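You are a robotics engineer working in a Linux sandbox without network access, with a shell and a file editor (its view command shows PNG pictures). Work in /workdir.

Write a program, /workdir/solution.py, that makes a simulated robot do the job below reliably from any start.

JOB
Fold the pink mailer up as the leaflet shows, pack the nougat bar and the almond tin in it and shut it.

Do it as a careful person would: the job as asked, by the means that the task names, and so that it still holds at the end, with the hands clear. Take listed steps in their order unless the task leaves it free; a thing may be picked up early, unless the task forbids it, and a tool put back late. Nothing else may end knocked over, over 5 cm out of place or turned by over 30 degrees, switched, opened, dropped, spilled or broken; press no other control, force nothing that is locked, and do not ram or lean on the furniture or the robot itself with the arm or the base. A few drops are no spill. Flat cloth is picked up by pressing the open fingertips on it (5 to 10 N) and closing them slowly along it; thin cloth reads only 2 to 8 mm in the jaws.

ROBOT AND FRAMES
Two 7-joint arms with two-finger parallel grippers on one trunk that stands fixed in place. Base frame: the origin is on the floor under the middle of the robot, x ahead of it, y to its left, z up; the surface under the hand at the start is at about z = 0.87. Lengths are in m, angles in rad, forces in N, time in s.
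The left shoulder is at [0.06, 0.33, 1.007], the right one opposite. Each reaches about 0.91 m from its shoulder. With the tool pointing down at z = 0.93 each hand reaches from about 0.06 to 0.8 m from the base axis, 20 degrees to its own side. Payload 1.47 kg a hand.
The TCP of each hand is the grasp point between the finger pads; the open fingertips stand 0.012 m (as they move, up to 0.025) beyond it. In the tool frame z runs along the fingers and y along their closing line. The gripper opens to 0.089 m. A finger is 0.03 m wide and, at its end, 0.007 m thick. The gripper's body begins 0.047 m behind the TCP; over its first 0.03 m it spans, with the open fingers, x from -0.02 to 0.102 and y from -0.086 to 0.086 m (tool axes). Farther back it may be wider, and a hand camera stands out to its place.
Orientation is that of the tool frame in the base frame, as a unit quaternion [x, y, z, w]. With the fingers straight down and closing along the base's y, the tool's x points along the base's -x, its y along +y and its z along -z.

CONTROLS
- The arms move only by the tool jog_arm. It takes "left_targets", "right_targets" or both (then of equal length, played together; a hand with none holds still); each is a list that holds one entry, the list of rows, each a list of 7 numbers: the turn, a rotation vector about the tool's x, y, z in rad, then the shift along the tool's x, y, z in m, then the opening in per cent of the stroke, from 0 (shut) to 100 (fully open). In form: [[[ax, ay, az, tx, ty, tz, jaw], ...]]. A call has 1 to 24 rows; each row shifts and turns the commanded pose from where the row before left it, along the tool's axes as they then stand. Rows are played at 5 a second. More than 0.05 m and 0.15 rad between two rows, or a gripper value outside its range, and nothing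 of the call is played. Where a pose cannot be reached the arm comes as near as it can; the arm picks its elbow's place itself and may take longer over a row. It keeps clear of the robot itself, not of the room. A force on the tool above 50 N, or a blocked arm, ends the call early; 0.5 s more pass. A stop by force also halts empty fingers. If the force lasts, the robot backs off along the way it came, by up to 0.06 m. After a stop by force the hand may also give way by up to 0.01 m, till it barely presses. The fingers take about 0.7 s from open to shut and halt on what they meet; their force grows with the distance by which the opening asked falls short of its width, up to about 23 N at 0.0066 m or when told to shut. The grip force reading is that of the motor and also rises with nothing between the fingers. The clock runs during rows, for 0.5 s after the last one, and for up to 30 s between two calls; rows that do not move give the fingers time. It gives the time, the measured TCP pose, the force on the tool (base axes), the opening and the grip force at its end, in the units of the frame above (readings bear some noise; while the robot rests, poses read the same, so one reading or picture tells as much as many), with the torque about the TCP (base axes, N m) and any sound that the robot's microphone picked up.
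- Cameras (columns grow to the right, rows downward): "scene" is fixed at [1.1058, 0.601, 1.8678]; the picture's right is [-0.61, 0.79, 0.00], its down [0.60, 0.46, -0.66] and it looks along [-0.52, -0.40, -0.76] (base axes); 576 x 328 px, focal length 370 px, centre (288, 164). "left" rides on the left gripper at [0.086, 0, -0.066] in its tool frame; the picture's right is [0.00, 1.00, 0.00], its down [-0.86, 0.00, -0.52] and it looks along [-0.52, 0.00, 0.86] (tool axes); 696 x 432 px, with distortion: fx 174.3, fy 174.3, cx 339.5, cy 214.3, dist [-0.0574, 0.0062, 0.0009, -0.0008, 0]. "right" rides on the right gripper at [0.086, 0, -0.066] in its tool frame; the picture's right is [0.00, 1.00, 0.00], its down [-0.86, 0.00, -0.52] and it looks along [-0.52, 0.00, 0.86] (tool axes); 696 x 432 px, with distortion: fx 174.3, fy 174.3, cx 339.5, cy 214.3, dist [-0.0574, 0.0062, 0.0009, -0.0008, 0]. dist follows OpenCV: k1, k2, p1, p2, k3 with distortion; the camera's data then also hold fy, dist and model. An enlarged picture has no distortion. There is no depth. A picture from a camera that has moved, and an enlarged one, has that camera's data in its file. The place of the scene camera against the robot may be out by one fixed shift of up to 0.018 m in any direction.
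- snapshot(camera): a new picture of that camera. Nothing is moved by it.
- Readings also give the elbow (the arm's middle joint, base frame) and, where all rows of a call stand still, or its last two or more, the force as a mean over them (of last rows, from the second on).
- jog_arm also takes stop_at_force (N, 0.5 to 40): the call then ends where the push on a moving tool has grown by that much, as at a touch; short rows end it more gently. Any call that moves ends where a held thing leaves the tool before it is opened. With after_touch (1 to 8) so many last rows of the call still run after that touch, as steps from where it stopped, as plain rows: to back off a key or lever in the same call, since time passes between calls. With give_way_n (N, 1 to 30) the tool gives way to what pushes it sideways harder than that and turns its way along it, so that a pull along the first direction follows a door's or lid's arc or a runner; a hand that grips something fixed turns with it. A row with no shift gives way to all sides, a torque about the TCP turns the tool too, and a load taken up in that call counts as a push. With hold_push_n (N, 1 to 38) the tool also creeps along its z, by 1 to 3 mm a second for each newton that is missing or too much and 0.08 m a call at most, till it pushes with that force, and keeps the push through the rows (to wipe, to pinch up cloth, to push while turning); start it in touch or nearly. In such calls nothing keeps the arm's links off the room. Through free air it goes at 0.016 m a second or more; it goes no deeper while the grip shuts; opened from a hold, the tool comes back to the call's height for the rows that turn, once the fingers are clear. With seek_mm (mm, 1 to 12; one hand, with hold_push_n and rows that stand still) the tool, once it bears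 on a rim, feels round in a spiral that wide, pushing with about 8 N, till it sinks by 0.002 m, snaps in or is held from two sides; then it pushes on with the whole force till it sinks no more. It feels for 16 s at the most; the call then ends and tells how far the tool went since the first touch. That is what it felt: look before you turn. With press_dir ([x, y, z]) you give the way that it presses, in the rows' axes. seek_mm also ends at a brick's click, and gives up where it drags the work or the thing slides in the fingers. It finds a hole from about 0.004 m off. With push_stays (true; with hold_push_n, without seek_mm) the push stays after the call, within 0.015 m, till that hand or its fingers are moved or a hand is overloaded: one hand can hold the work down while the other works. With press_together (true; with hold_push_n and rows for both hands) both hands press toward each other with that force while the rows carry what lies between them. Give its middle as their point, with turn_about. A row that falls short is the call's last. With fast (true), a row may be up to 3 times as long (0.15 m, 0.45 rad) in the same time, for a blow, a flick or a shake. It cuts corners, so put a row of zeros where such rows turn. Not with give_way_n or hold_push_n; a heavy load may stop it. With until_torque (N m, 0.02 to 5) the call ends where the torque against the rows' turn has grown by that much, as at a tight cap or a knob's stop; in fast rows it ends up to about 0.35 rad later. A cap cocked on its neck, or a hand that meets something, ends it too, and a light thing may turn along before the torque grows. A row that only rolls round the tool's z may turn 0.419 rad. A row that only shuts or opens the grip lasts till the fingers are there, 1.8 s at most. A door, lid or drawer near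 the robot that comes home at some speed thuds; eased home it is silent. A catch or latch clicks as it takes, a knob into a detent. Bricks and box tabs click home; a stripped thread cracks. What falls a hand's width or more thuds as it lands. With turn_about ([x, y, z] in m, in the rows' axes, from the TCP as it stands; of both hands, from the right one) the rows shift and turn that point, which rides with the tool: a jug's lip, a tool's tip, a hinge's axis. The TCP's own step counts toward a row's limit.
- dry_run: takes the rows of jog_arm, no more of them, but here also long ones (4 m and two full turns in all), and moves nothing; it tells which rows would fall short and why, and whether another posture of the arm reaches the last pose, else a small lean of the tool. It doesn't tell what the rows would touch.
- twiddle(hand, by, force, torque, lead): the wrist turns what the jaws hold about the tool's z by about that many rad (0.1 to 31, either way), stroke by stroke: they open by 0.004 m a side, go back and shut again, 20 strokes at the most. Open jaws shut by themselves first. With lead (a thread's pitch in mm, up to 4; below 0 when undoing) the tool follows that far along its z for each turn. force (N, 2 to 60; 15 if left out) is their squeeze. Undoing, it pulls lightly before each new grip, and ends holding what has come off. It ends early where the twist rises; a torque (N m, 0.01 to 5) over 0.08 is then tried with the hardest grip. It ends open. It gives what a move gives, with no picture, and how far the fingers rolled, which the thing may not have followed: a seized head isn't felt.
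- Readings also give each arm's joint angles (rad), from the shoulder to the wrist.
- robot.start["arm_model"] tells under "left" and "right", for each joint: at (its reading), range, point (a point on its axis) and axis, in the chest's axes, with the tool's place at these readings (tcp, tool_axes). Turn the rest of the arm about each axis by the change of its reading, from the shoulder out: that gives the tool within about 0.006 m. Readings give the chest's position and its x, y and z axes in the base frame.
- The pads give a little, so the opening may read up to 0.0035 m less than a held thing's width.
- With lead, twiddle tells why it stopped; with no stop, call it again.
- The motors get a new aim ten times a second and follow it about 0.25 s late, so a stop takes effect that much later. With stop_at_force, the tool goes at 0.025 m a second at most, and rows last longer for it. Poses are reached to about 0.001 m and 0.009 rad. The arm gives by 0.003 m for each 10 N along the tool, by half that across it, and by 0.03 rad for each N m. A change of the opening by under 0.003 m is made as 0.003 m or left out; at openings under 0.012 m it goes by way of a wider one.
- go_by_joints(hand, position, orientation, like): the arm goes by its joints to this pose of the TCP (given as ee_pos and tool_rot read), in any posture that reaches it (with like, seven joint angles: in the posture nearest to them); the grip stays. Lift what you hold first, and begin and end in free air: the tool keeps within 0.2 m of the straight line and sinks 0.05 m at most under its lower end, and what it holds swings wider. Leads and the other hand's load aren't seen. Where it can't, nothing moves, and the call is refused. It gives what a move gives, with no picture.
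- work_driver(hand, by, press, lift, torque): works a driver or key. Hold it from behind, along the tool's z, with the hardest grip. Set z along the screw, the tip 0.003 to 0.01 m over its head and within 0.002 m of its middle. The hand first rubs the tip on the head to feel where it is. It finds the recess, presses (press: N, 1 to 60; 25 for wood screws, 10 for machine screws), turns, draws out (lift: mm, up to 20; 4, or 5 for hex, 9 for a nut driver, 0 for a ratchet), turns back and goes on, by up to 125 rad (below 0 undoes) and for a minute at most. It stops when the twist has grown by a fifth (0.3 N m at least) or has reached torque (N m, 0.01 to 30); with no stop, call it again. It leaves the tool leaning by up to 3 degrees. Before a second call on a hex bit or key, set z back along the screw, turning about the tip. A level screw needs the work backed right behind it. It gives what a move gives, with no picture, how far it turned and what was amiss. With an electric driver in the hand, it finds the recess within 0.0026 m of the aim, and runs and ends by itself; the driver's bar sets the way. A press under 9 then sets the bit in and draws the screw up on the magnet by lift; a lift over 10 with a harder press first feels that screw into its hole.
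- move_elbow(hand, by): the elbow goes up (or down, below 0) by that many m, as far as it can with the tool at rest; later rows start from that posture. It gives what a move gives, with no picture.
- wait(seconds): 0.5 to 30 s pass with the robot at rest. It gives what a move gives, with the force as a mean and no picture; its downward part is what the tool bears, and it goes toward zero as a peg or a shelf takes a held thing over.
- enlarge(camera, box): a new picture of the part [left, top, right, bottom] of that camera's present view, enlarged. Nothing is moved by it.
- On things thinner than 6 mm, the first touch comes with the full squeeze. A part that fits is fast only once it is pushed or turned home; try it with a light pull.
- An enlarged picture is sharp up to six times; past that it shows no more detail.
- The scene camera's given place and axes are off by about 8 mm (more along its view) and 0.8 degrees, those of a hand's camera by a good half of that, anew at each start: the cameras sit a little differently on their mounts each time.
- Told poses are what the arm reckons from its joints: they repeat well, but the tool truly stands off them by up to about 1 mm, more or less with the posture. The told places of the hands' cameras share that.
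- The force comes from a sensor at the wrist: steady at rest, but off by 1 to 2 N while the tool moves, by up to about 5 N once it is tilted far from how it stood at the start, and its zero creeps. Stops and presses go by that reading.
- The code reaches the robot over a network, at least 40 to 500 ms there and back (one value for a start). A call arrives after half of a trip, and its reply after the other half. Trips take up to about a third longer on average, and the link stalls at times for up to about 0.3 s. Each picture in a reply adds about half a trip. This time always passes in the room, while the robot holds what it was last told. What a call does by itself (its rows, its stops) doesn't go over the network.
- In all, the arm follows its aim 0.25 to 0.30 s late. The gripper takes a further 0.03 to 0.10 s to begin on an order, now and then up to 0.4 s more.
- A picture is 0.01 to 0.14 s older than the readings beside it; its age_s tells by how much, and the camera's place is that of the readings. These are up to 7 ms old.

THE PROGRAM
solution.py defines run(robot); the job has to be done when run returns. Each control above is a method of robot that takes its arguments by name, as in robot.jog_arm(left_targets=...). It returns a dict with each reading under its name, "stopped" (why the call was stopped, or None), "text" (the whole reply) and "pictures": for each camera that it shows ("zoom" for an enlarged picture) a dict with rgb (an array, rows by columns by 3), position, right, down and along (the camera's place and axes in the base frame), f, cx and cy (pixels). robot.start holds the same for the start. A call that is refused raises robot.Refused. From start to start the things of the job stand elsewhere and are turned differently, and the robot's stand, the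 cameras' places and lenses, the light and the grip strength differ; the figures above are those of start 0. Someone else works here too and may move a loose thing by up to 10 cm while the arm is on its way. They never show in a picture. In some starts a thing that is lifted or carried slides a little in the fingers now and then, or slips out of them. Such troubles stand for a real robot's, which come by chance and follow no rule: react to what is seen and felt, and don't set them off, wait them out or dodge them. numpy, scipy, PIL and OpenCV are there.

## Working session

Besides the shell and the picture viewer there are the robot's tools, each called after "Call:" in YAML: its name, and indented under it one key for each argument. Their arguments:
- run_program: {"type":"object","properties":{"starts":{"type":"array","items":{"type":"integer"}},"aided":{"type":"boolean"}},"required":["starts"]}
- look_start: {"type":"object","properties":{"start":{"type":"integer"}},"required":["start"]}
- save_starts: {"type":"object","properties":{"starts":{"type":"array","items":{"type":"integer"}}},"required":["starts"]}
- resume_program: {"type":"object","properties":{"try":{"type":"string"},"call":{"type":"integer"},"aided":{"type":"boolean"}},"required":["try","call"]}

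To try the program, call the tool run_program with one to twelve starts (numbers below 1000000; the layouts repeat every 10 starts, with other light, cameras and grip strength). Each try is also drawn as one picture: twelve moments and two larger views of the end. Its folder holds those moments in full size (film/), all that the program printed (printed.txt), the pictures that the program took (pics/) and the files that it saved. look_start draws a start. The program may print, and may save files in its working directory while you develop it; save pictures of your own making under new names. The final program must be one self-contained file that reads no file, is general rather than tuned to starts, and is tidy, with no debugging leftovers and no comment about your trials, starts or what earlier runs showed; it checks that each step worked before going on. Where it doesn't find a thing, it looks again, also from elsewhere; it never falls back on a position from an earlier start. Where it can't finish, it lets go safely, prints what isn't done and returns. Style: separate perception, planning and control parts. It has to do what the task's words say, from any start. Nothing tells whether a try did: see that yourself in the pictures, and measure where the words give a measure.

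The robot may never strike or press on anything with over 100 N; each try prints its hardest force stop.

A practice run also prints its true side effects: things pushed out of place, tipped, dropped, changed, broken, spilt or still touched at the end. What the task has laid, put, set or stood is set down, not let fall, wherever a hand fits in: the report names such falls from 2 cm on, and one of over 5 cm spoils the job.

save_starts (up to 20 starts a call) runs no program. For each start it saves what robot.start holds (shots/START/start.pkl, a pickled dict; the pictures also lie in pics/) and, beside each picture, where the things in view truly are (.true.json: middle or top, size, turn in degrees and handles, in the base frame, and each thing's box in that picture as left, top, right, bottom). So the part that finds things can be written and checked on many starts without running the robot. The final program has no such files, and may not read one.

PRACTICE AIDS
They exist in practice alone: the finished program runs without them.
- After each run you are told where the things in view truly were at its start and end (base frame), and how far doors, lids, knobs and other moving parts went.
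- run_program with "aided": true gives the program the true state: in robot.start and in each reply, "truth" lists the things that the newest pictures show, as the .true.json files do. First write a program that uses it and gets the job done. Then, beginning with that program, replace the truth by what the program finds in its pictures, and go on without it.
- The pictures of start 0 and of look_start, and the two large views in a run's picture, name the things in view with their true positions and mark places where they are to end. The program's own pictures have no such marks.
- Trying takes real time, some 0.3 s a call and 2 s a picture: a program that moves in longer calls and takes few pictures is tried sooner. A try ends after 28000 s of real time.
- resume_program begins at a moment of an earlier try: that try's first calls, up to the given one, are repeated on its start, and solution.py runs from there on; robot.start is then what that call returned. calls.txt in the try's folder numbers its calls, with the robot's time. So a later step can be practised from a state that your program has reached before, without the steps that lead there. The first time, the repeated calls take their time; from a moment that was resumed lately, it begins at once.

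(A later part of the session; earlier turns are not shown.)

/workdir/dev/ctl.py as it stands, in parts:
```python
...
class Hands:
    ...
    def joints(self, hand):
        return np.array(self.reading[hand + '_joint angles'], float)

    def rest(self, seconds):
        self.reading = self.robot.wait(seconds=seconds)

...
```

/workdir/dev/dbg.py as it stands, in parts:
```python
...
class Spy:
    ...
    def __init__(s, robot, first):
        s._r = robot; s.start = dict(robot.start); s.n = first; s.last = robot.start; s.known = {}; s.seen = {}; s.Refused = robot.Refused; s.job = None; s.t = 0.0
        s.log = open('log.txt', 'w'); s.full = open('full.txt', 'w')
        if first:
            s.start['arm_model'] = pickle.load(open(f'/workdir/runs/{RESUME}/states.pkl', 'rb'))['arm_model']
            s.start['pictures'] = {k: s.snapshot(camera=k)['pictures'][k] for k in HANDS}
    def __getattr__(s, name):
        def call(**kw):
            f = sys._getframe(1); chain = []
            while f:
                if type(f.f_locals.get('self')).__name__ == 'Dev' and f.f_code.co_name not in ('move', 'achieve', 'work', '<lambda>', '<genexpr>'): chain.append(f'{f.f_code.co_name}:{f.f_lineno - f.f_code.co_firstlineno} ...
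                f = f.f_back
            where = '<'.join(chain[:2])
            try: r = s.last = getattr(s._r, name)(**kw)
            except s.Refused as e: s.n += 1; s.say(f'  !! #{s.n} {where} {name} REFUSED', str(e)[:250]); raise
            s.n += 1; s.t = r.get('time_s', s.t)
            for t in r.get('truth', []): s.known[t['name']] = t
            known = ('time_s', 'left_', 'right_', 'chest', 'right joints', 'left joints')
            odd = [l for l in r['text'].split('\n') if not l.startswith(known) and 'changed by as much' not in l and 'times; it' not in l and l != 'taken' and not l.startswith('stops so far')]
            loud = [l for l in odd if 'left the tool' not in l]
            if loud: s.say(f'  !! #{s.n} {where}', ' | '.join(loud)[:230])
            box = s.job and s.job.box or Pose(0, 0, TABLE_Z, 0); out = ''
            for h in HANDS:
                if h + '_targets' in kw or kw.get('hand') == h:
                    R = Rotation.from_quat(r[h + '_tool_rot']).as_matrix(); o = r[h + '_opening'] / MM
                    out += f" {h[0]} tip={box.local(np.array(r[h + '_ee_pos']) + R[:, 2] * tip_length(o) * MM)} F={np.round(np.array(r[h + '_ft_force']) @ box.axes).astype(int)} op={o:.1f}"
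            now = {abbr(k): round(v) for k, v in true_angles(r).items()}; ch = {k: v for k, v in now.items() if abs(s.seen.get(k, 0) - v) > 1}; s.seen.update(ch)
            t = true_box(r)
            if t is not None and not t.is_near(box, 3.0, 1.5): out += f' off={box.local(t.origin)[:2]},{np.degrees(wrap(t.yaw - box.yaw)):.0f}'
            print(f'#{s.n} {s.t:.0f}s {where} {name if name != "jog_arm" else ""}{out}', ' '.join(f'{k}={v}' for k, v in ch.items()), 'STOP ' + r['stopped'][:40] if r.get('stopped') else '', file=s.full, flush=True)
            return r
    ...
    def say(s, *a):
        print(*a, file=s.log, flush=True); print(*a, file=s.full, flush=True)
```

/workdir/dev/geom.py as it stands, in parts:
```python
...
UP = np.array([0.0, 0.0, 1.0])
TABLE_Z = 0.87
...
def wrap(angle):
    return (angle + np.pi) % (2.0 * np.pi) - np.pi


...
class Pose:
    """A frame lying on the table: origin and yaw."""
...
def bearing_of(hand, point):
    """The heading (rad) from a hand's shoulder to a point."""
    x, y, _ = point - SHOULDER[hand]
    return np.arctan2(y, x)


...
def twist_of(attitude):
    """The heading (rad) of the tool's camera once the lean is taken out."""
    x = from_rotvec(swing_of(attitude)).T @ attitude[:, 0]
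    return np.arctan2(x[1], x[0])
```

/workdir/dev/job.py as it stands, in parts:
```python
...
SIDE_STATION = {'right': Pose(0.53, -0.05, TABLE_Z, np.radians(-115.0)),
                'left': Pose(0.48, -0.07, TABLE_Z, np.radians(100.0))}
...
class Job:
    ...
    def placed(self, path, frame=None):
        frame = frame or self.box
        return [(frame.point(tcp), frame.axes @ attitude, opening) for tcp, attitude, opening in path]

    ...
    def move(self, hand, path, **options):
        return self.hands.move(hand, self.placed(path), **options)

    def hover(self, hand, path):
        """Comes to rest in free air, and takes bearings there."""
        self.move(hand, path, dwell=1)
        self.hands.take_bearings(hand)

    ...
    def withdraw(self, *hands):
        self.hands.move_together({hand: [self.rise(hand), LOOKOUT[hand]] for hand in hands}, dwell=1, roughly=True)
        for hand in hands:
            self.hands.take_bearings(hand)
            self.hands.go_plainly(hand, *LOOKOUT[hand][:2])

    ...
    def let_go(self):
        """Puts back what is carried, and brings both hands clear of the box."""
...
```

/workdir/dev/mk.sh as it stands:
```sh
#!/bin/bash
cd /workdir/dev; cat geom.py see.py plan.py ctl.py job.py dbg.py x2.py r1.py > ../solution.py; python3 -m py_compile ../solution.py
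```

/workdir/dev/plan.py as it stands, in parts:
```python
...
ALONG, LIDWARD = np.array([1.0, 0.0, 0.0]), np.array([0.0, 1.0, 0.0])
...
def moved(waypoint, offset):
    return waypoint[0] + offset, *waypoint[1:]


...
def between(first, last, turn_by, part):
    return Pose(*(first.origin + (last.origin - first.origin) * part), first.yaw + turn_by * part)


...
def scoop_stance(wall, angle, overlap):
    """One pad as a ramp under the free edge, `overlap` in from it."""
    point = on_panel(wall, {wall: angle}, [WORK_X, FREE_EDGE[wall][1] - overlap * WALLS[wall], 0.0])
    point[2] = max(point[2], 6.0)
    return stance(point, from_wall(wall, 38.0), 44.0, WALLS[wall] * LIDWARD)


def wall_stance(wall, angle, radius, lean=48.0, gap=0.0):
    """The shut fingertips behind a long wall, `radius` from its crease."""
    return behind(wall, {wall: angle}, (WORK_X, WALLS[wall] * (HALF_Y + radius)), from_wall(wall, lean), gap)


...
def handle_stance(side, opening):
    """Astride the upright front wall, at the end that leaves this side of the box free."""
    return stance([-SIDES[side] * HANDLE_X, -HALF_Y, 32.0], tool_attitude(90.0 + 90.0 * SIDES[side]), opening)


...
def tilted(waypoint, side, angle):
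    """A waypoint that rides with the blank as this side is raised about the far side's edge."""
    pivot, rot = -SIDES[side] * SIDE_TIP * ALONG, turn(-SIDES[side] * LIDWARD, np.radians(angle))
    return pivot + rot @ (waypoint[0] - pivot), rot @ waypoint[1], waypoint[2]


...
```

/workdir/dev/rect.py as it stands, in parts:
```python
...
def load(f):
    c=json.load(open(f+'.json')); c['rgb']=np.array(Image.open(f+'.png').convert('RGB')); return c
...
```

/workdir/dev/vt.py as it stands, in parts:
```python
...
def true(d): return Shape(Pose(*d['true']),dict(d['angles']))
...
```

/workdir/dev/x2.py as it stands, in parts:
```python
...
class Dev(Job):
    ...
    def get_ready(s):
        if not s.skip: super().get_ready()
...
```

```bash
cd /workdir/runs; sed -i "s/and not l.startswith('stops so far')/and not l.startswith(('stops so far', 'hardest press'))/" ../dev/dbg.py; show(){ awk -v a=$2 -v b=$3 '/^#[0-9]+ /{n=substr($1,2)+0; if(n>=a&&n<=b)print}' 043_start$1/full.txt | cut -c1-${4:-170}; }; show 15 130 143; echo; show 12 175 184;  echo; show 15 153 166; echo; show 19 12 17
```

```text
#130 280s look:6 enlarge off=[-1.1 -6.8],2  
#130 L13 lr moved=[-0.3 -7. ],2 err=[ 0.7 -0.2],-0.0 cov=0.91 back=86/85 lid=-35/-31
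#131 286s hover:2<take_handle:6  l tip=[-51.  -56.3  82.3] F=[1 0 0] op=29.9  
#132 289s take_handle:7<present:5  l tip=[-52.  -56.4  31.7] F=[0 0 0] op=29.9  
#133 292s take_handle:8<present:5  l tip=[-52.1 -56.5  31.9] F=[1 0 0] op=2.9 front=90 
#134 296s carry:6<present:7  l tip=[ -21.1 -152.8   31.7] F=[1 0 1] op=2.9 off=[-39.2 -78.7],56 back=83 
#135 296s look:6<present:9 enlarge  
#135 L14 r moved=[-0.9  0.6],-0 err=[0.3 0.5],0.0 cov=0.87 
#136 302s hover:2<fold_ear:4  r tip=[163.4 122.1  24.4] F=[0 0 1] op=0.0  
#137 303s fold_ear:5<fold_ears:3  r tip=[123.8 124.9  25.2] F=[0 0 0] op=0.0 back=81 
#138 307s fold_ear:6<fold_ears:3  r tip=[120.3  37.7  39.5] F=[10  5  4] op=0.0 off=[-5.6 -1.9],1 RBE=34 RO=-6 RT=4 RW=4 LO=2 back=102 
#139 311s fold_ear:6<fold_ears:3  r tip=[52.8 31.6 35.7] F=[0 0 1] op=0.0 RBE=8 back=83 RO=-2 RW=32 lid=-33 RT=0 
#140 318s fold_ear:7<fold_ears:3 wait  
#141 321s fold_ear:8<fold_ears:3  r tip=[108.7  26.7  35.8] F=[0 0 1] op=0.0  
#142 322s step_away:1<fold_ear:9  r tip=[169.1  26.5  95.7] F=[0 0 1] op=0.0  
#143 325s hover:2<fold_ear:4  r tip=[ 163.6 -101.4   32.1] F=[0 0 1] op=0.0  

#175 396s look:6<present:9 enlarge  
#175 L19 r moved=[1.1 1.4],0 err=[0.  1.4],0.2 cov=0.89 
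#176 403s hover:2<fold_ear:4  r tip=[165.3 124.6  23.2] F=[-1  0  0] op=0.0 back=83 
#177 404s fold_ear:5<fold_ears:3  r tip=[124.8 124.8  25. ] F=[0 0 1] op=0.0  
#178 408s fold_ear:6<fold_ears:3  r tip=[117.4  34.8  36. ] F=[3 6 3] op=0.0 off=[-1.9 -4.5],-1 RBE=44 back=94 
#179 412s fold_ear:6<fold_ears:3  r tip=[53.1 31.1 34.8] F=[-1 -1  0] op=0.0 RBE=156 back=78 
#180 419s fold_ear:7<fold_ears:3 wait  
#181 422s fold_ear:8<fold_ears:3  r tip=[109.3  26.1  35.4] F=[0 0 0] op=0.0 RBE=92 LBE=-29 
#182 424s step_away:1<fold_ear:9  r tip=[169.   25.7  95.2] F=[0 0 0] op=0.0  
#183 426s hover:2<fold_ear:4  r tip=[ 164.1 -101.7   32.1] F=[0 0 0] op=0.0  
#184 428s fold_ear:5<fold_ears:3  r tip=[ 123.5 -102.1   31.6] F=[-1  0  0] op=0.0  

#153 351s look:6 enlarge  
#153 L15 rr moved=[-1.2 -1. ],-0 err=[ 0.2 -0.5],-0.3 cov=0.88 back=83/82 RBE=0/8 RFE=98/93 RW=0/32
#154 351s look:6<present:9 enlarge  
#154 L16 r moved=[-0.4 -0.2],-0 err=[-0.2 -0.7],-0.4 cov=0.83 RBE=0/8 RW=0/32
#155 362s hover:2<fold_ear:4  r tip=[164.  125.1  25. ] F=[ 0 -1  1] op=0.0  
#156 363s fold_ear:5<fold_ears:3  r tip=[123.8 124.4  24.6] F=[0 0 1] op=0.0  
#157 366s fold_ear:6<fold_ears:3  r tip=[115.9  31.1  35.1] F=[1 1 0] op=0.0 RBE=58 RO=-4 back=95 
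#158 370s fold_ear:6<fold_ears:3  r tip=[53.1 30.7 34.2] F=[ 0 -1  1] op=0.0 RBE=153 back=79 
#159 377s fold_ear:7<fold_ears:3 wait  
#160 380s fold_ear:8<fold_ears:3  r tip=[109.1  26.4  35.1] F=[0 0 0] op=0.0 RBE=90 LBE=-24 
#161 382s step_away:1<fold_ear:9  r tip=[169.6  25.9  94.4] F=[0 0 0] op=0.0  
#162 385s look_from:2<glance:3  r tip=[199.   29.7 239.8] F=[0 0 1] op=0.0  
#163 388s look_from:2<glance:3  r tip=[231.7  33.7 269.3] F=[0 0 1] op=0.0  
#164 388s look_from:3<glance:3 enlarge  
#165 390s withdraw:1<look_from:4  r tip=[339.6  62.8 268. ] F=[0 0 1] op=0.0  
#166 390s look:6 enlarge  
#166 L17 rr moved=[-0.1  1. ],0 err=[-0.3  0.3],-0.1 cov=0.89 back=79/79 RBE=93/90 RFE=97/93 RW=0/33

#12 15s find:5<pick:1 snapshot off=[ 7.1 -1.4],-0  
#13 22s pick:4<park_bar:2  r tip=[-200.  -208.8  103.8] F=[0 0 0] op=62.1 off=[ 7.  -1.5],-0  
#14 22s pick:8<park_bar:2 enlarge off=[ 7.  -1.5],-0  
#15 24s pick:14<park_bar:2  r tip=[-196.2 -208.8   40.9] F=[0 0 0] op=62.1 off=[ 7.  -1.5],-0  
#16 27s pick:15<park_bar:2  r tip=[-196.7 -209.     6. ] F=[0 0 0] op=62.1 off=[ 7.  -1.5],-0  
#17 28s pick:16<park_bar:2  r tip=[-195.8 -208.9    5.5] F=[0 0 0] op=31.7 off=[ 7.  -1.5],-0  
```

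```bash
cd /workdir/dev; awk '/def fold_ear\(/,/def right_back_wall/' job_040.py | cut -c1-200; cd ../runs; for s in 0 3 4 8; do awk '/== ears r/,/== ears l/' 040_start$s/log.txt | grep -a "ear" | head -3 | cut -c1-150; done; show(){ awk -v a=$2 -v b=$3 '/^#[0-9]+ /{n=substr($1,2)+0; if(n>=a&&n<=b)print}' 043_start$1/full.txt | cut -c1-${4:-170}; }; for s in 11 17 19; do echo S$s; grep -a "fold_ear:6" 043_start$s/full.txt | grep -a "BE=" | cut -c1-170; done; grep -a "fold_ear:6" 043_start1[25]/full.txt | grep -a "LBE=" | cut -c22-170
```

```text
    def fold_ear(self, side, wall):
        walls = {'front': 90.0, 'back': 84.0}
        start = ear_stance(side, wall, walls, 0.0, 48.0 if wall == 'back' else 28.0)
        outside = moved(start, 40.0 * SIDES[side] * ALONG)
        self.hover('right', [moved(outside, 70.0 * UP), outside])
        self.move('right', [start], speed=0.15)
        self.move('right', [ear_stance(side, wall, walls, angle) for angle in steps(-10.0, 162.0, 10.0)], speed=0.06, dwell=2); self.note('right', 'ear')
        self.hands.rest(CREASE_S)
        self.move('right', [ear_stance(side, wall, walls, angle) for angle in steps(162.0, 75.0, 10.0)], speed=0.08); self.note('right', 'off')
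        self.step_away('right', 60.0 * SIDES[side] * ALONG + 60.0 * UP)

    def fold_ears(self, side):
        self.present(side)
        for wall in ('back', 'front'):
            self.fold_ear(side, wall)
        self.withdraw('right')
        self.look('back', 'lid', side + ' front ear', side + ' back ear', hands=['right'])

    def right_back_wall(self, side):
== ears r
#137 ear     r p=[53.1 31.2 34.8] d=[-0.3  0.3  0.6] F=[ 0.2 -0.8  0. ] op=0.0 RBE=155 back=80
#143 ear     r p=[ 53.4 -26.4  32.1] d=[-0.1  0.6  0.8] F=[ 0.   0.5 -0.2] op=0.0 RFE=159
== ears r
#139 ear     r p=[52.7 30.9 34.8] d=[-0.8  0.2  0.6] F=[ 0.8 -0.5  0.3] op=0.0 RBE=156 back=80
#145 ear     r p=[ 52.9 -27.3  31.5] d=[-0.6 -0.1  0.1] F=[0.8 0.6 0.5] op=0.0 RFE=161
== ears r
#138 ear     r p=[53.2 30.8 34.8] d=[-0.1  0.1  0.5] F=[ 1.  -0.2 -0.9] op=0.0 RBE=154 back=80
#144 ear     r p=[ 53.1 -27.2  32. ] d=[-0.3 -0.1  0.6] F=[ 0.5  1.1 -1.1] op=0.0 RFE=160
== ears r
#139 ear     r p=[53.1 30.8 35.1] d=[-0.4  0.1  0.8] F=[ 0.1 -0.2 -0.2] op=0.0 RBE=155 back=80
#145 ear     r p=[ 53.3 -28.   31.9] d=[-0.3 -0.7  0.5] F=[-0.4  0.9 -0.3] op=0.0 RFE=160
S11
#219 466s fold_ear:6<fold_ears:3  r tip=[120.6  36.8  38.9] F=[12  6  5] op=0.0 off=[-3.7 -2.4],0 RBE=36 RO=-8 RT=4 RW=5 LO=2 back=103 
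#220 470s fold_ear:6<fold_ears:3  r tip=[66.7 44.8 41.8] F=[24 13 11] op=0.0 off=[-40.9  -3.2],4 RBE=51 front=92 RW=70 RT=6 back=99 lid=-47 
#248 552s fold_ear:6<fold_ears:3  r tip=[115.2  31.1  35.5] F=[0 1 1] op=0.0 RBE=66 
#249 556s fold_ear:6<fold_ears:3  r tip=[52.7 30.8 35.4] F=[ 1 -1  0] op=0.0 RBE=158 back=80 lid=-35 
#277 640s fold_ear:6<fold_ears:3  r tip=[-116.4   30.9   34.3] F=[-1  0  1] op=0.0 LBE=63 back=92 
#278 644s fold_ear:6<fold_ears:3  r tip=[-54.5  30.9  34.1] F=[ 0 -1  1] op=0.0 LBE=152 back=78 LO=0 
S17
#192 391s fold_ear:6<fold_ears:3  r tip=[119.1  36.6  38.7] F=[8 7 3] op=0.0 off=[ 0.1 -4.6],-1 RBE=33 RO=-8 RT=5 RW=4 LO=2 back=104 
#193 395s fold_ear:6<fold_ears:3  r tip=[66.7 46.  44.2] F=[25 13 12] op=0.0 off=[-35.6  -4.9],2 RBE=35 front=92 RW=63 RO=-14 RT=10 back=112 LO=4 lid=-43 
#221 473s fold_ear:6<fold_ears:3  r tip=[117.2  34.7  36.3] F=[4 5 2] op=0.0 off=[ 1.2 -3.5],-1 RBE=49 front=92 back=95 
#222 477s fold_ear:6<fold_ears:3  r tip=[54.3 30.8 33.9] F=[3 0 0] op=0.0 RBE=160 front=89 back=91 RW=129 RO=-3 lid=-28 
#244 536s fold_ear:6<fold_ears:3  r tip=[-114.6   30.4   35.5] F=[-1  1  0] op=0.0 LBE=60 back=92 
#245 540s fold_ear:6<fold_ears:3  r tip=[-53.   30.7  35.9] F=[-1  0  0] op=0.0 off=[2.3 2.1],-0 LBE=148 back=75 
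S19
#203 432s fold_ear:6<fold_ears:3  r tip=[122.   36.8  38. ] F=[12  6  3] op=0.0 off=[-2.1 -2.9],0 RBE=37 RO=-6 RT=4 RW=5 LO=2 back=100 
#204 436s fold_ear:6<fold_ears:3  r tip=[72.1 47.4 43.1] F=[30 15 12] op=0.0 off=[-34.1  -3.7],4 RBE=40 front=92 RW=-1 RO=-14 RT=10 LO=4 back=108 lid=-41 
#233 516s fold_ear:6<fold_ears:3  r tip=[115.8  31.7  35.2] F=[2 2 0] op=0.0 RBE=56 front=91 back=94 
#234 520s fold_ear:6<fold_ears:3  r tip=[53.6 30.2 33.8] F=[ 1  0 -1] op=0.0 RBE=155 back=79 
#256 581s fold_ear:6<fold_ears:3  r tip=[-115.7   30.    35. ] F=[0 1 0] op=0.0 LBE=61 back=92 
#257 585s fold_ear:6<fold_ears:3  r tip=[-53.5  29.9  34.9] F=[ 0 -1  1] op=0.0 LBE=149 back=76 
#207 496s fold_ear:6<fold_ears:3  r tip=[-115.5   29.6   34.1] F=[0 1 0] op=0.0 LBE=61 back=92 
#208 500s fold_ear:6<fold_ears:3  r tip=[-53.5  30.2  34.1] F=[-1 -1  1] op=0.0 LBE=149 back=75 
#180 432s fold_ear:6<fold_ears:3  r tip=[-115.8   30.5   34.1] F=[-1  1  1] op=0.0 LBE=58 back=92 
#181 436s fold_ear:6<fold_ears:3  r tip=[-53.7  31.3  34.2] F=[0 0 1] op=0.0 LBE=150 back=74 LO=0 
```

```bash
cd /workdir/runs; show(){ awk -v a=$2 -v b=$3 '/^#[0-9]+ /{n=substr($1,2)+0; if(n>=a&&n<=b)print}' 043_start$1/full.txt | cut -c1-${4:-140}; }; show 12 107 112; show 12 124 127; echo; show 11 319 321; grep -a "^#321\|  !! #321" 043_start11/full.txt | cut -c1-30; sed -n '319,322p' 043_start11/calls.txt | cut -c1-200; python3 - <<'EOF'
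import json,glob
for s in range(10):
    for f in glob.glob(f'/workdir/shots/{s}/**/*scene*.true.json',recursive=True)[:1]:
        for t in (lambda d:d if isinstance(d,list) else d.get('things',d))(json.load(open(f))):
            if 'leaflet' in t['name']: print(s,t.get('centre'),t.get('size'),t.get('yaw'))
EOF
ls 043_start11 043_start11/film | head -30 | tr '\n' ' '
```

```text
#107 204s scoop:3<raise_front_wall:9  l tip=[ -31.8 -113.9   20.3] F=[0 0 0] op=44.4  
#108 207s scoop:4<raise_front_wall:9  l tip=[-32.1 -57.2  54.3] F=[-1 -4 -1] op=45.2 front=66 
#109 211s scoop:4<raise_front_wall:9  l tip=[-32.  -56.9  54.4] F=[-1 -4 -1] op=45.2  
#110 212s step_away:1<raise_front_wall:10  l tip=[-31.1 -90.3  80.1] F=[0 0 0] op=44.4 front=35 
#111 214s raise_front_wall:12  l tip=[ -32.4 -137.9   43.9] F=[0 0 0] op=0.0  STOP stopped in row 7 (left hand): the arm wa
#112 216s let_go:10  r tip=[-32.6  13.9   7.8] F=[1 0 2] op=0.0  
#124 250s raise_front_wall:12  l tip=[ -31.1 -142.7   10.9] F=[0 0 0] op=0.0  
#125 252s raise_front_wall:13  l tip=[ -31.4 -108.2    9.9] F=[0 0 0] op=0.0  
#126 258s overfold_wall:3<raise_front_wall:14  l tip=[-32.8 -21.7  32.9] F=[ 2 -7  5] op=0.0 front=140 LFE=-9 RFE=-9 
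#127 260s overfold_wall:9<raise_front_wall:14  l tip=[-33.6 -18.9  30.2] F=[ 3 -9  8] op=0.0 front=144 LFE=-20 RFE=-20 

#319 748s withdraw:4<look_from:4 go_by_joints r tip=[-301.3   90.1  268.2] F=[1 0 0] op=0.0  
#320 748s look:6 enlarge  
#320 L33 rr moved=[ 1.2 -1. ],0 err=[ 1.2 -2.3],-0.2 cov=0.73 LI=90/86 LO=90/90 LT=90/93 RW=0/47
#321 755s carry:6<present:7  l tip=[  0.9 -91.4  46.6] F=[ 0  0 -1] op=2.9 off=[  2.  -13.7],-44  STOP stopped in row 10 (left hand): the ar
  !! #321 carry:6<present:7 th
#321 755s carry:6<present:7  l
319 747.9 s go_by_joints
320 748.3 s enlarge
321 754.7 s jog_arm
322 756.6 s jog_arm
0 [0.446, 0.559, 1.003] [0.42, 0.193, 0.265] 84.0
1 [0.418, 0.545, 1.003] [0.42, 0.193, 0.265] 94.0
2 [0.483, 0.416, 1.003] [0.42, 0.193, 0.265] 91.0
3 [0.455, 0.443, 1.003] [0.42, 0.193, 0.265] 87.0
4 [0.439, 0.618, 1.003] [0.42, 0.193, 0.265] 88.0
5 [0.422, 0.569, 1.003] [0.42, 0.193, 0.265] 81.0
6 [0.436, 0.475, 1.003] [0.42, 0.193, 0.265] 88.0
7 [0.412, 0.534, 1.003] [0.42, 0.193, 0.265] 92.0
9 [0.43, 0.594, 1.003] [0.42, 0.193, 0.265] 93.0
043_start11: calls.txt film film.png full.txt log.txt look01.pkl look02.pkl look03.pkl look04.pkl look05.pkl look06.pkl look07.pkl look08.pkl look09.pkl look10.pkl look11.pkl look12.pkl look13.pkl look14.pkl look15.pkl look16.pkl look17.pkl look18.pkl look19.pkl look20.pkl look21.pkl look22.pkl look23.pkl look24.pkl 
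```

```bash
cd /workdir/runs; grep -a "go_by_joints" 043_start11/full.txt | cut -c1-70 | tr '\n' ';'; echo; grep -a "carry:" 043_start1[17]/full.txt | cut -c8-150; ls 043_start11/film 043_start11/pics | tr '\n' ' ' | cut -c1-600; python3 - <<'EOF'
import pickle
d=pickle.load(open('/workdir/runs/043_start12/look12.pkl','rb')); print(d['true'])
m=pickle.load(open('/workdir/shots/1/start.pkl','rb'))['arm_model']['left']; print(m['range']); print(m['point']); print(m['axis'], m['at'], m['tcp'])
EOF
```

```text
#2 5s get_ready:7 go_by_joints r tip=[ 442.  -380.3  268.7] F=[0 0 0] ;#5 12s get_ready:7 go_by_joints l tip=[392.  139.9 348.4] F=[0 0 0] op;#130 232s withdraw:4<measure_blank:8 go_by_joints l tip=[  80.9 -280.5;#173 339s withdraw:4<overfold_wall:14 go_by_joints r tip=[ 85.1 229.  ;#319 748s withdraw:4<look_from:4 go_by_joints r tip=[-301.3   90.1  26;#360 848s withdraw:4<look_from:4 go_by_joints r tip=[338.6  61.2 268.6;
rt11/full.txt:#215 454s carry:6<present:7  l tip=[ -23.2 -157.9   31.9] F=[0 0 1] op=2.9 off=[-40.  -82.4],56 back=86 
rt11/full.txt:#235 519s carry:6<present:7  l tip=[ -3.6 -56.3  31.3] F=[0 0 0] op=2.9 off=[28.2  0.2],1 back=85 
rt11/full.txt:#264 604s carry:6<present:7  l tip=[-51.3  13.3  34.8] F=[0 0 0] op=2.9 off=[ 20.4 -21.4],-72 LBE=-28 
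rt11/full.txt:#265 608s carry:6<present:7  l tip=[48.6 38.1 32. ] F=[0 1 0] op=2.9 off=[ 38.1 -40.3],-145  
rt11/full.txt:  !! #321 carry:6<present:7 the left forearm leant on something, up to 54 N | hardest press of base, trunk or arm so far: 52 N | 
rt11/full.txt:#321 755s carry:6<present:7  l tip=[  0.9 -91.4  46.6] F=[ 0  0 -1] op=2.9 off=[  2.  -13.7],-44  STOP stopped in row 10 (left ha
rt11/full.txt:  !! #330 carry:6<present:7 hardest press of base, trunk or arm so far: 52 N
rt11/full.txt:#330 780s carry:6<present:7  l tip=[ 75.1 -57.5  34.1] F=[-1  0  0] op=2.9 off=[ 13.6 -10.7],95  
rt11/full.txt:  !! #331 carry:6<present:7 hardest press of base, trunk or arm so far: 52 N
rt11/full.txt:#331 784s carry:6<present:7  l tip=[70.  42.6 32.7] F=[0 0 0] op=2.9 off=[ 28.3 -21. ],-170  
rt17/full.txt:#188 380s carry:6<present:7  l tip=[ -49.2 -160.    32.7] F=[-1  0  0] op=2.7 off=[-63.6 -83.4],54  
rt17/full.txt:#208 442s carry:6<present:7  l tip=[-22.7 -55.8  31.9] F=[0 1 0] op=2.7 off=[14.2  2.1],2  
rt17/full.txt:#231 503s carry:6<present:7  l tip=[-51.2  11.6  35.1] F=[0 1 0] op=2.7 off=[ 19.  -23.1],-73 RO=-1 
rt17/full.txt:#232 507s carry:6<present:7  l tip=[52.1 36.  32.3] F=[0 1 0] op=2.7 off=[ 38.5 -40.5],-146  
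rt17/full.txt:  !! #286 carry:6<present:7 the left forearm leant on something, up to 53 N | hardest press of base, trunk or arm so far: 51 N | 
rt17/full.txt:#286 641s carry:6<present:7  l tip=[ 12.8 -86.5  45.6] F=[ 0 -1  0] op=2.7 off=[  3.3 -12.6],-35 RO=-2 STOP stopped in row 9 (lef
rt17/full.txt:  !! #295 carry:6<present:7 hardest press of base, trunk or arm so far: 51 N
rt17/full.txt:#295 664s carry:6<present:7  l tip=[ 70.1 -62.2  34.7] F=[ 0 -1  0] op=2.7 off=[13.6 -9.9],90  
rt17/full.txt:  !! #296 carry:6<present:7 hardest press of base, trunk or arm so far: 51 N
rt17/full.txt:#296 668s carry:6<present:7  l tip=[76.9 34.6 32.4] F=[ 0 -1  0] op=2.7 off=[ 23.9 -21.8],180  
rt17/full.txt:  !! #337 carry:6<present:7 hardest press of base, trunk or arm so far: 51 N
rt17/full.txt:#337 770s carry:6<present:7  l tip=[-50.7  15.3  34.8] F=[0 1 0] op=2.7 off=[ 18.6 -18.1],-73  
rt17/full.txt:  !! #338 carry:6<present:7 hardest press of base, trunk or arm so far: 51 N
rt17/full.txt:#338 774s carry:6<present:7  l tip=[50.3 38.9 32.6] F=[0 1 0] op=2.7 off=[ 38. -37.],-146  
043_start11/film: 00_0s.png 01_35s.png 02_70s.png 03_109s.png 04_164s.png 05_230s.png 06_366s.png 07_509s.png 08_664s.png 09_780s.png 10_916s.png 11_1024s.png  043_start11/pics: 000_left.json 000_left.png 000_right.json 000_right.png 000_scene.json 000_scene.png 010_left.json 010_left.png 011_right.json 011_right.png 012_zoom.json 012_zoom.png 014_zoom.json 014_zoom.png 015_right.json 015_right.png 017_zoom.json 017_zoom.png 030_zoom.json 030_zoom.png 031_zoom.json 031_zoom.png 032_right.json 032_right.png 040_zoom.json 040_zoom.png 041_zoom.json 041_zoom.png 042_left.json 042_left.png 043_rig
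(np.float64(0.49539999999999995), np.float64(-0.142), np.float64(0.87), -2.992148066308117)
[[-3.05433, 3.05433], [-2.02458, 2.05949], [-3.05433, 3.05433], [-0.05236, 3.15905], [-3.05433, 3.05433], [-1.65806, 3.10669], [-3.05433, 3.05433]]
[[0.06, 0.33, 0.0], [0.06, 0.33, 0.0], [0.0018, 0.2909, 0.2845], [0.0369, 0.328, 0.2968], [0.2716, 0.5763, 0.3777], [0.2716, 0.5763, 0.3777], [0.3246, 0.6308, 0.2807]]
[[0.0, 0.0, -1.0], [-0.5578, 0.83, 0.0], [0.1987, 0.1335, -0.9709], [-0.7173, 0.6949, -0.0512], [-0.6954, -0.7186, -0.0103], [-0.7186, 0.6954, -0.0017], [-0.0012, 0.0012, 1.0]] [-0.59167, -0.24173, -0.21572, 1.79682, -0.04957, 1.58109, 2.33892] [0.3248, 0.6306, 0.1309]
```

View /workdir/runs/043_start11/film.png

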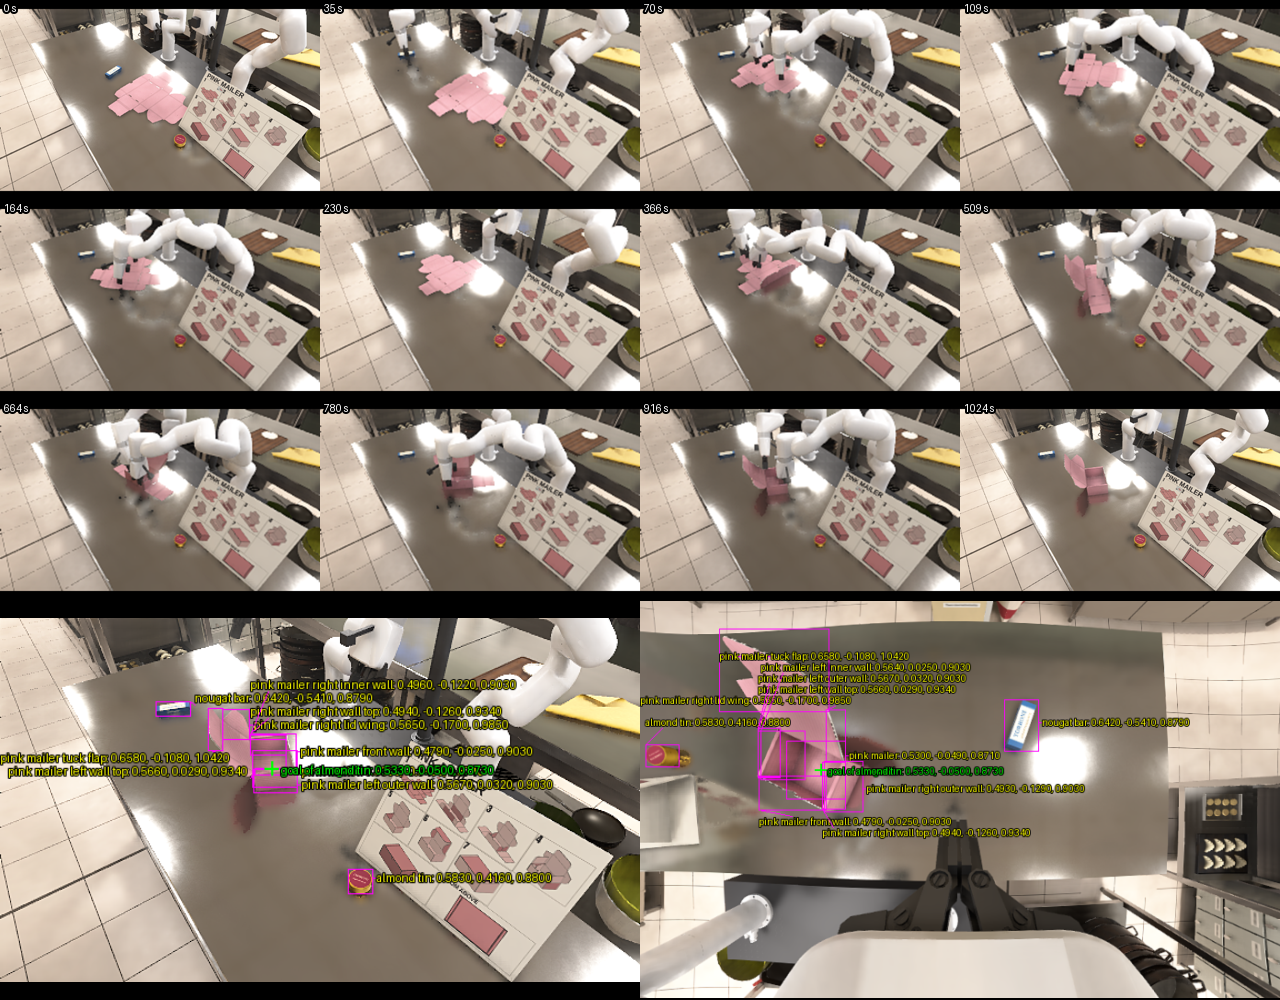

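```bash
cd /workdir/dev; python3 - <<'EOF'
s=open('dbg.py').read()
s=s.replace("s.t = 0.0","s.t = 0.0; s.trace = []")
s=s.replace("""op={o:.1f}"
""","""op={o:.1f} el={r[h + '_elbow'][2] * 100:.0f}"
                    s.trace.append((s.n, where, h, r[h + '_joint angles'])); pickle.dump(s.trace, open('trace.pkl', 'wb'))
""")
open('dbg.py','w').write(s)
EOF
cp r1.py r_full.py
cat > r1.py <<'EOF'
RESUME, CALL, STOP_AFTER = '', 0, None
def run(robot):
    e = Dev(robot); h = e.hands
    def arm(tag): e.say(f'#{e.robot.n}', tag, np.degrees(h.joints('left')).round().astype(int), np.array(h.reading['left_elbow']) * 100)
    def carry(goal, side, n):
        held, bearing = handle_stance(side, 0.0), bearing_of('left', goal.origin)
        camera = twist_of(e.box.axes @ held[1]); turn_by = wrap(camera + goal.yaw - e.box.yaw - bearing) - wrap(camera - bearing)
        for part in np.linspace(0, 1, n + 1)[1:]:
            h.move('left', e.placed([held], between(e.box, goal, turn_by, part)), speed=.12); arm(f'carry {np.degrees(turn_by * part):.0f}')
        e.box = goal
    def take(side):
        a = handle_stance(side, 0.0); e.hover('left', [moved(a, 90 * UP), a]); arm('take ' + side)
    try:
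        e.get_ready(); arm('ready')
        e.box = SIDE_STATION['right']; take('left'); carry(SIDE_STATION['left'], 'left', 3)
        h.rest(5.0); arm('rest')
        for k in range(3): e.move('left', [tilted(handle_stance('left', 0.0), 'left', 7.5), handle_stance('left', 0.0)], speed=.06, dwell=10); arm('tilt')
        try: carry(SIDE_STATION['right'], 'left', 10)
        except Trouble as t: arm('BLOCKED')
        e.let_go(); arm('out')
        e.box = SIDE_STATION['right']; take('right'); e.withdraw('left'); arm('out')
        e.box = Pose(.49, -.15, TABLE_Z, np.pi)
        e.hover('left', [moved(scoop_stance('front', 0.0, -12.0), 90.0 * UP), moved(scoop_stance('front', 0.0, -12.0), 5.0 * UP)]); arm('scoop')
        e.move('left', [scoop_stance('front', 70., 20.)]); arm('scooped')
        under = wall_stance('front', 28.0, 50.0)
        for w in (moved(under, -35.0 * LIDWARD + 30.0 * UP), moved(under, -35.0 * LIDWARD), moved(under, -55.0 * LIDWARD), moved(under, -75.0 * LIDWARD), moved(under, -95.0 * LIDWARD)): e.move('left', [w], speed=.04); arm('under')
    except Trouble as t: arm('TROUBLE')
EOF
./mk.sh
```

```text
(no output)
```

Call:
run_program:
  starts: [12]
  aided: true

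```text
start 12: the program ran to its end; ended at 90 s after 37 calls; force stops 0; side effects: none; picture: runs/044_start12/film.png
truly, at the start (base frame, m): pink mailer middle [0.581, -0.102, 0.871], turned -49.0 degrees; nougat bar middle [0.625, -0.327, 0.879], turned -94.0 degrees; pink mailer inside top [0.584, -0.099, 0.873], turned -49.0 degrees; almond tin middle [0.66, 0.272, 0.88], turned 107.0 degrees; pink mailer left inner wall middle [0.458, 0.042, 0.871], turned to -0.0 degrees (shut 90.0, open 0.0); pink mailer left wall top middle [0.48, 0.016, 0.871], turned to -0.0 degrees (shut 90.0, open 0.0); pink mailer left outer wall middle [0.503, -0.011, 0.871], turned to 0.0 degrees (shut 90.0, open 0.0); pink mailer left front ear middle [0.444, -0.075, 0.871], turned to 0.0 degrees (shut 90.0, open 0.0); mailer leaflet middle [0.483, 0.416, 1.003], turned 91.0 degrees; pink mailer left back ear middle [0.575, 0.038, 0.871], turned to 0.0 degrees (shut 90.0, open 0.0); pink mailer left lid wing middle [0.648, 0.088, 0.871], turned to 0.0 degrees (shut 90.0, open 0.0)
truly, at the end (base frame, m): pink mailer middle [0.581, -0.102, 0.871], turned -49.0 degrees; nougat bar middle [0.625, -0.327, 0.879], turned -94.0 degrees; pink mailer inside top [0.584, -0.099, 0.873], turned -49.0 degrees; almond tin middle [0.66, 0.272, 0.88], turned 107.0 degrees; pink mailer left back ear middle [0.575, 0.038, 0.871], turned to 0.0 degrees (shut 90.0, open 0.0); pink mailer left wall top middle [0.48, 0.016, 0.871], turned to -0.0 degrees (shut 90.0, open 0.0); pink mailer left inner wall middle [0.458, 0.042, 0.871], turned to -0.0 degrees (shut 90.0, open 0.0); pink mailer left outer wall middle [0.503, -0.011, 0.871], turned to 0.0 degrees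 (shut 90.0, open 0.0); pink mailer left lid wing middle [0.648, 0.088, 0.871], turned to 0.0 degrees (shut 90.0, open 0.0); pink mailer left front ear middle [0.444, -0.075, 0.871], turned to 0.0 degrees (shut 90.0, open 0.0); pink mailer back wall middle [0.648, -0.044, 0.871], turned to -0.0 degrees (shut 90.0, open 0.0); pink mailer lid middle [0.713, 0.012, 0.871], turned to 0.0 degrees (shut 90.0, open 0.0); pink mailer front wall middle [0.515, -0.159, 0.871], turned to -0.0 degrees (shut 90.0, open 0.0); pink mailer tuck flap middle [0.776, 0.066, 0.871], turned to 0.0 degrees (shut 90.0, open 0.0); pink mailer right back ear middle [0.719, -0.129, 0.871], turned to -0.0 degrees (shut 90.0, open 0.0); pink mailer right lid wing middle [0.779, -0.064, 0.871], turned to 0.0 degrees (shut 90.0, open 0.0)
truly, parts that move: pink mailer left inner wall turns from 90 (shut) to 0 (open) degrees: -0 at the start, -0 to -0 on the way, -0 at the end; pink mailer left wall top turns from 90 (shut) to 0 (open) degrees: -0 at the start, -0 to -0 on the way, -0 at the end; pink mailer left outer wall turns from 90 (shut) to 0 (open) degrees: 0 at the start, 0 to 0 on the way, 0 at the end; pink mailer left front ear turns from 90 (shut) to 0 (open) degrees: 0 at the start, 0 to 0 on the way, 0 at the end; pink mailer left back ear turns from 90 (shut) to 0 (open) degrees: 0 at the start, 0 to 0 on the way, 0 at the end; pink mailer left lid wing turns from 90 (shut) to 0 (open) degrees: 0 at the start, 0 to 0 on the way, 0 at the end; pink mailer right front ear turns from 90 (shut) to 0 (open) degrees: 0 at the start, 0 to 0 on the way, 0 at the end; pink mailer front wall turns from 90 (shut) to 0 (open) degrees: -0 at the start, -0 to -0 on the way, -0 at the end
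```

```bash
cut -c1-200 /workdir/runs/044_start12/log.txt
```

```text
#7 ready [ 29 -37   8 123 -13  70  38] [ -6.2  39.  127.2]
#8 take left [ 42  20   3  97  -1  62 -68] [ 16.9  22.6 126.4]
#9 carry 72 [50 38 -6 69  4 72  0] [ 20.9  16.4 120.4]
#10 carry 143 [ 50  43 -18  64  12  75  62] [ 22.3  16.1 118.9]
#11 carry 215 [ 65  26 -35  94  16  65 125] [ 15.9  19.2 125.1]
#12 rest [ 65  26 -35  94  16  65 125] [ 15.9  19.1 125.1]
#13 tilt [ 64  26 -34  94  16  65 125] [ 15.9  19.2 125.2]
#14 tilt [ 64  26 -34  94  16  65 126] [ 15.9  19.3 125.2]
#15 tilt [ 65  26 -36  94  17  65 125] [ 15.8  19.  125.1]
#16 carry -22 [ 59  32 -30  84  17  68 104] [ 18.2  17.8 123.2]
#17 carry -43 [ 54  37 -25  75  16  71  85] [ 20.3  16.8 121.2]
#18 carry -64 [ 51  41 -20  67  14  74  67] [ 21.8  16.1 119.4]
#19 carry -86 [ 50  44 -16  61  11  76  50] [ 22.6  15.6 118.3]
#20 carry -107 [ 49  44 -11  61   8  76  31] [ 22.5  15.4 118.2]
#21 carry -129 [49 41 -7 65  5 74 13] [ 21.7  15.9 119.4]
#22 carry -150 [50 36 -5 73  3 71 -6] [ 20.3  16.9 121.2]
#23 carry -172 [ 48  31  -1  82   1  67 -26] [ 19.1  18.7 123.2]
#24 carry -193 [ 45  25   3  90  -1  65 -47] [ 18.1  20.7 125. ]
#25 carry -215 [ 41  20   6  98  -2  62 -69] [ 17.   22.9 126.4]
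#28 out [ 32 -37   7 123 -15  71  40] [ -5.9  39.5 127.2]
#29 take right [ 24  15  12 105  -3  60 103] [ 17.2  26.8 127.6]
#30 out [ 31 -37   7 123 -15  70  40] [ -5.9  39.5 127.2]
#31 scoop [ 37  16 -10 115  56  45 -11] [ 16.7  25.9 127.6]
#32 scooped [ 41  18  -8 107  51  45  -1] [ 17.   24.4 127. ]
#33 under [ 30  12  -9 119  67  51 -24] [ 16.2  28.  128.2]
#34 under [ 30  16  -8 119  70  50 -28] [ 17.6  27.3 127.5]
#35 under [ 28  14  -9 121  69  51 -30] [ 17.3  27.9 127.8]
  !! #36  the left wrist leant on something, up to 5 N
#36 under [ 27  13 -10 122  68  53 -31] [ 17.   28.6 128. ]
  !! #37  the left wrist leant on something, up to 12 N | stopped in row 3 (left hand): the arm was blocked (forearm on something outside); the commanded pose is now the measured one
#37 TROUBLE [ 26  13 -11 123  67  54 -32] [ 16.9  28.9 128.1]
```

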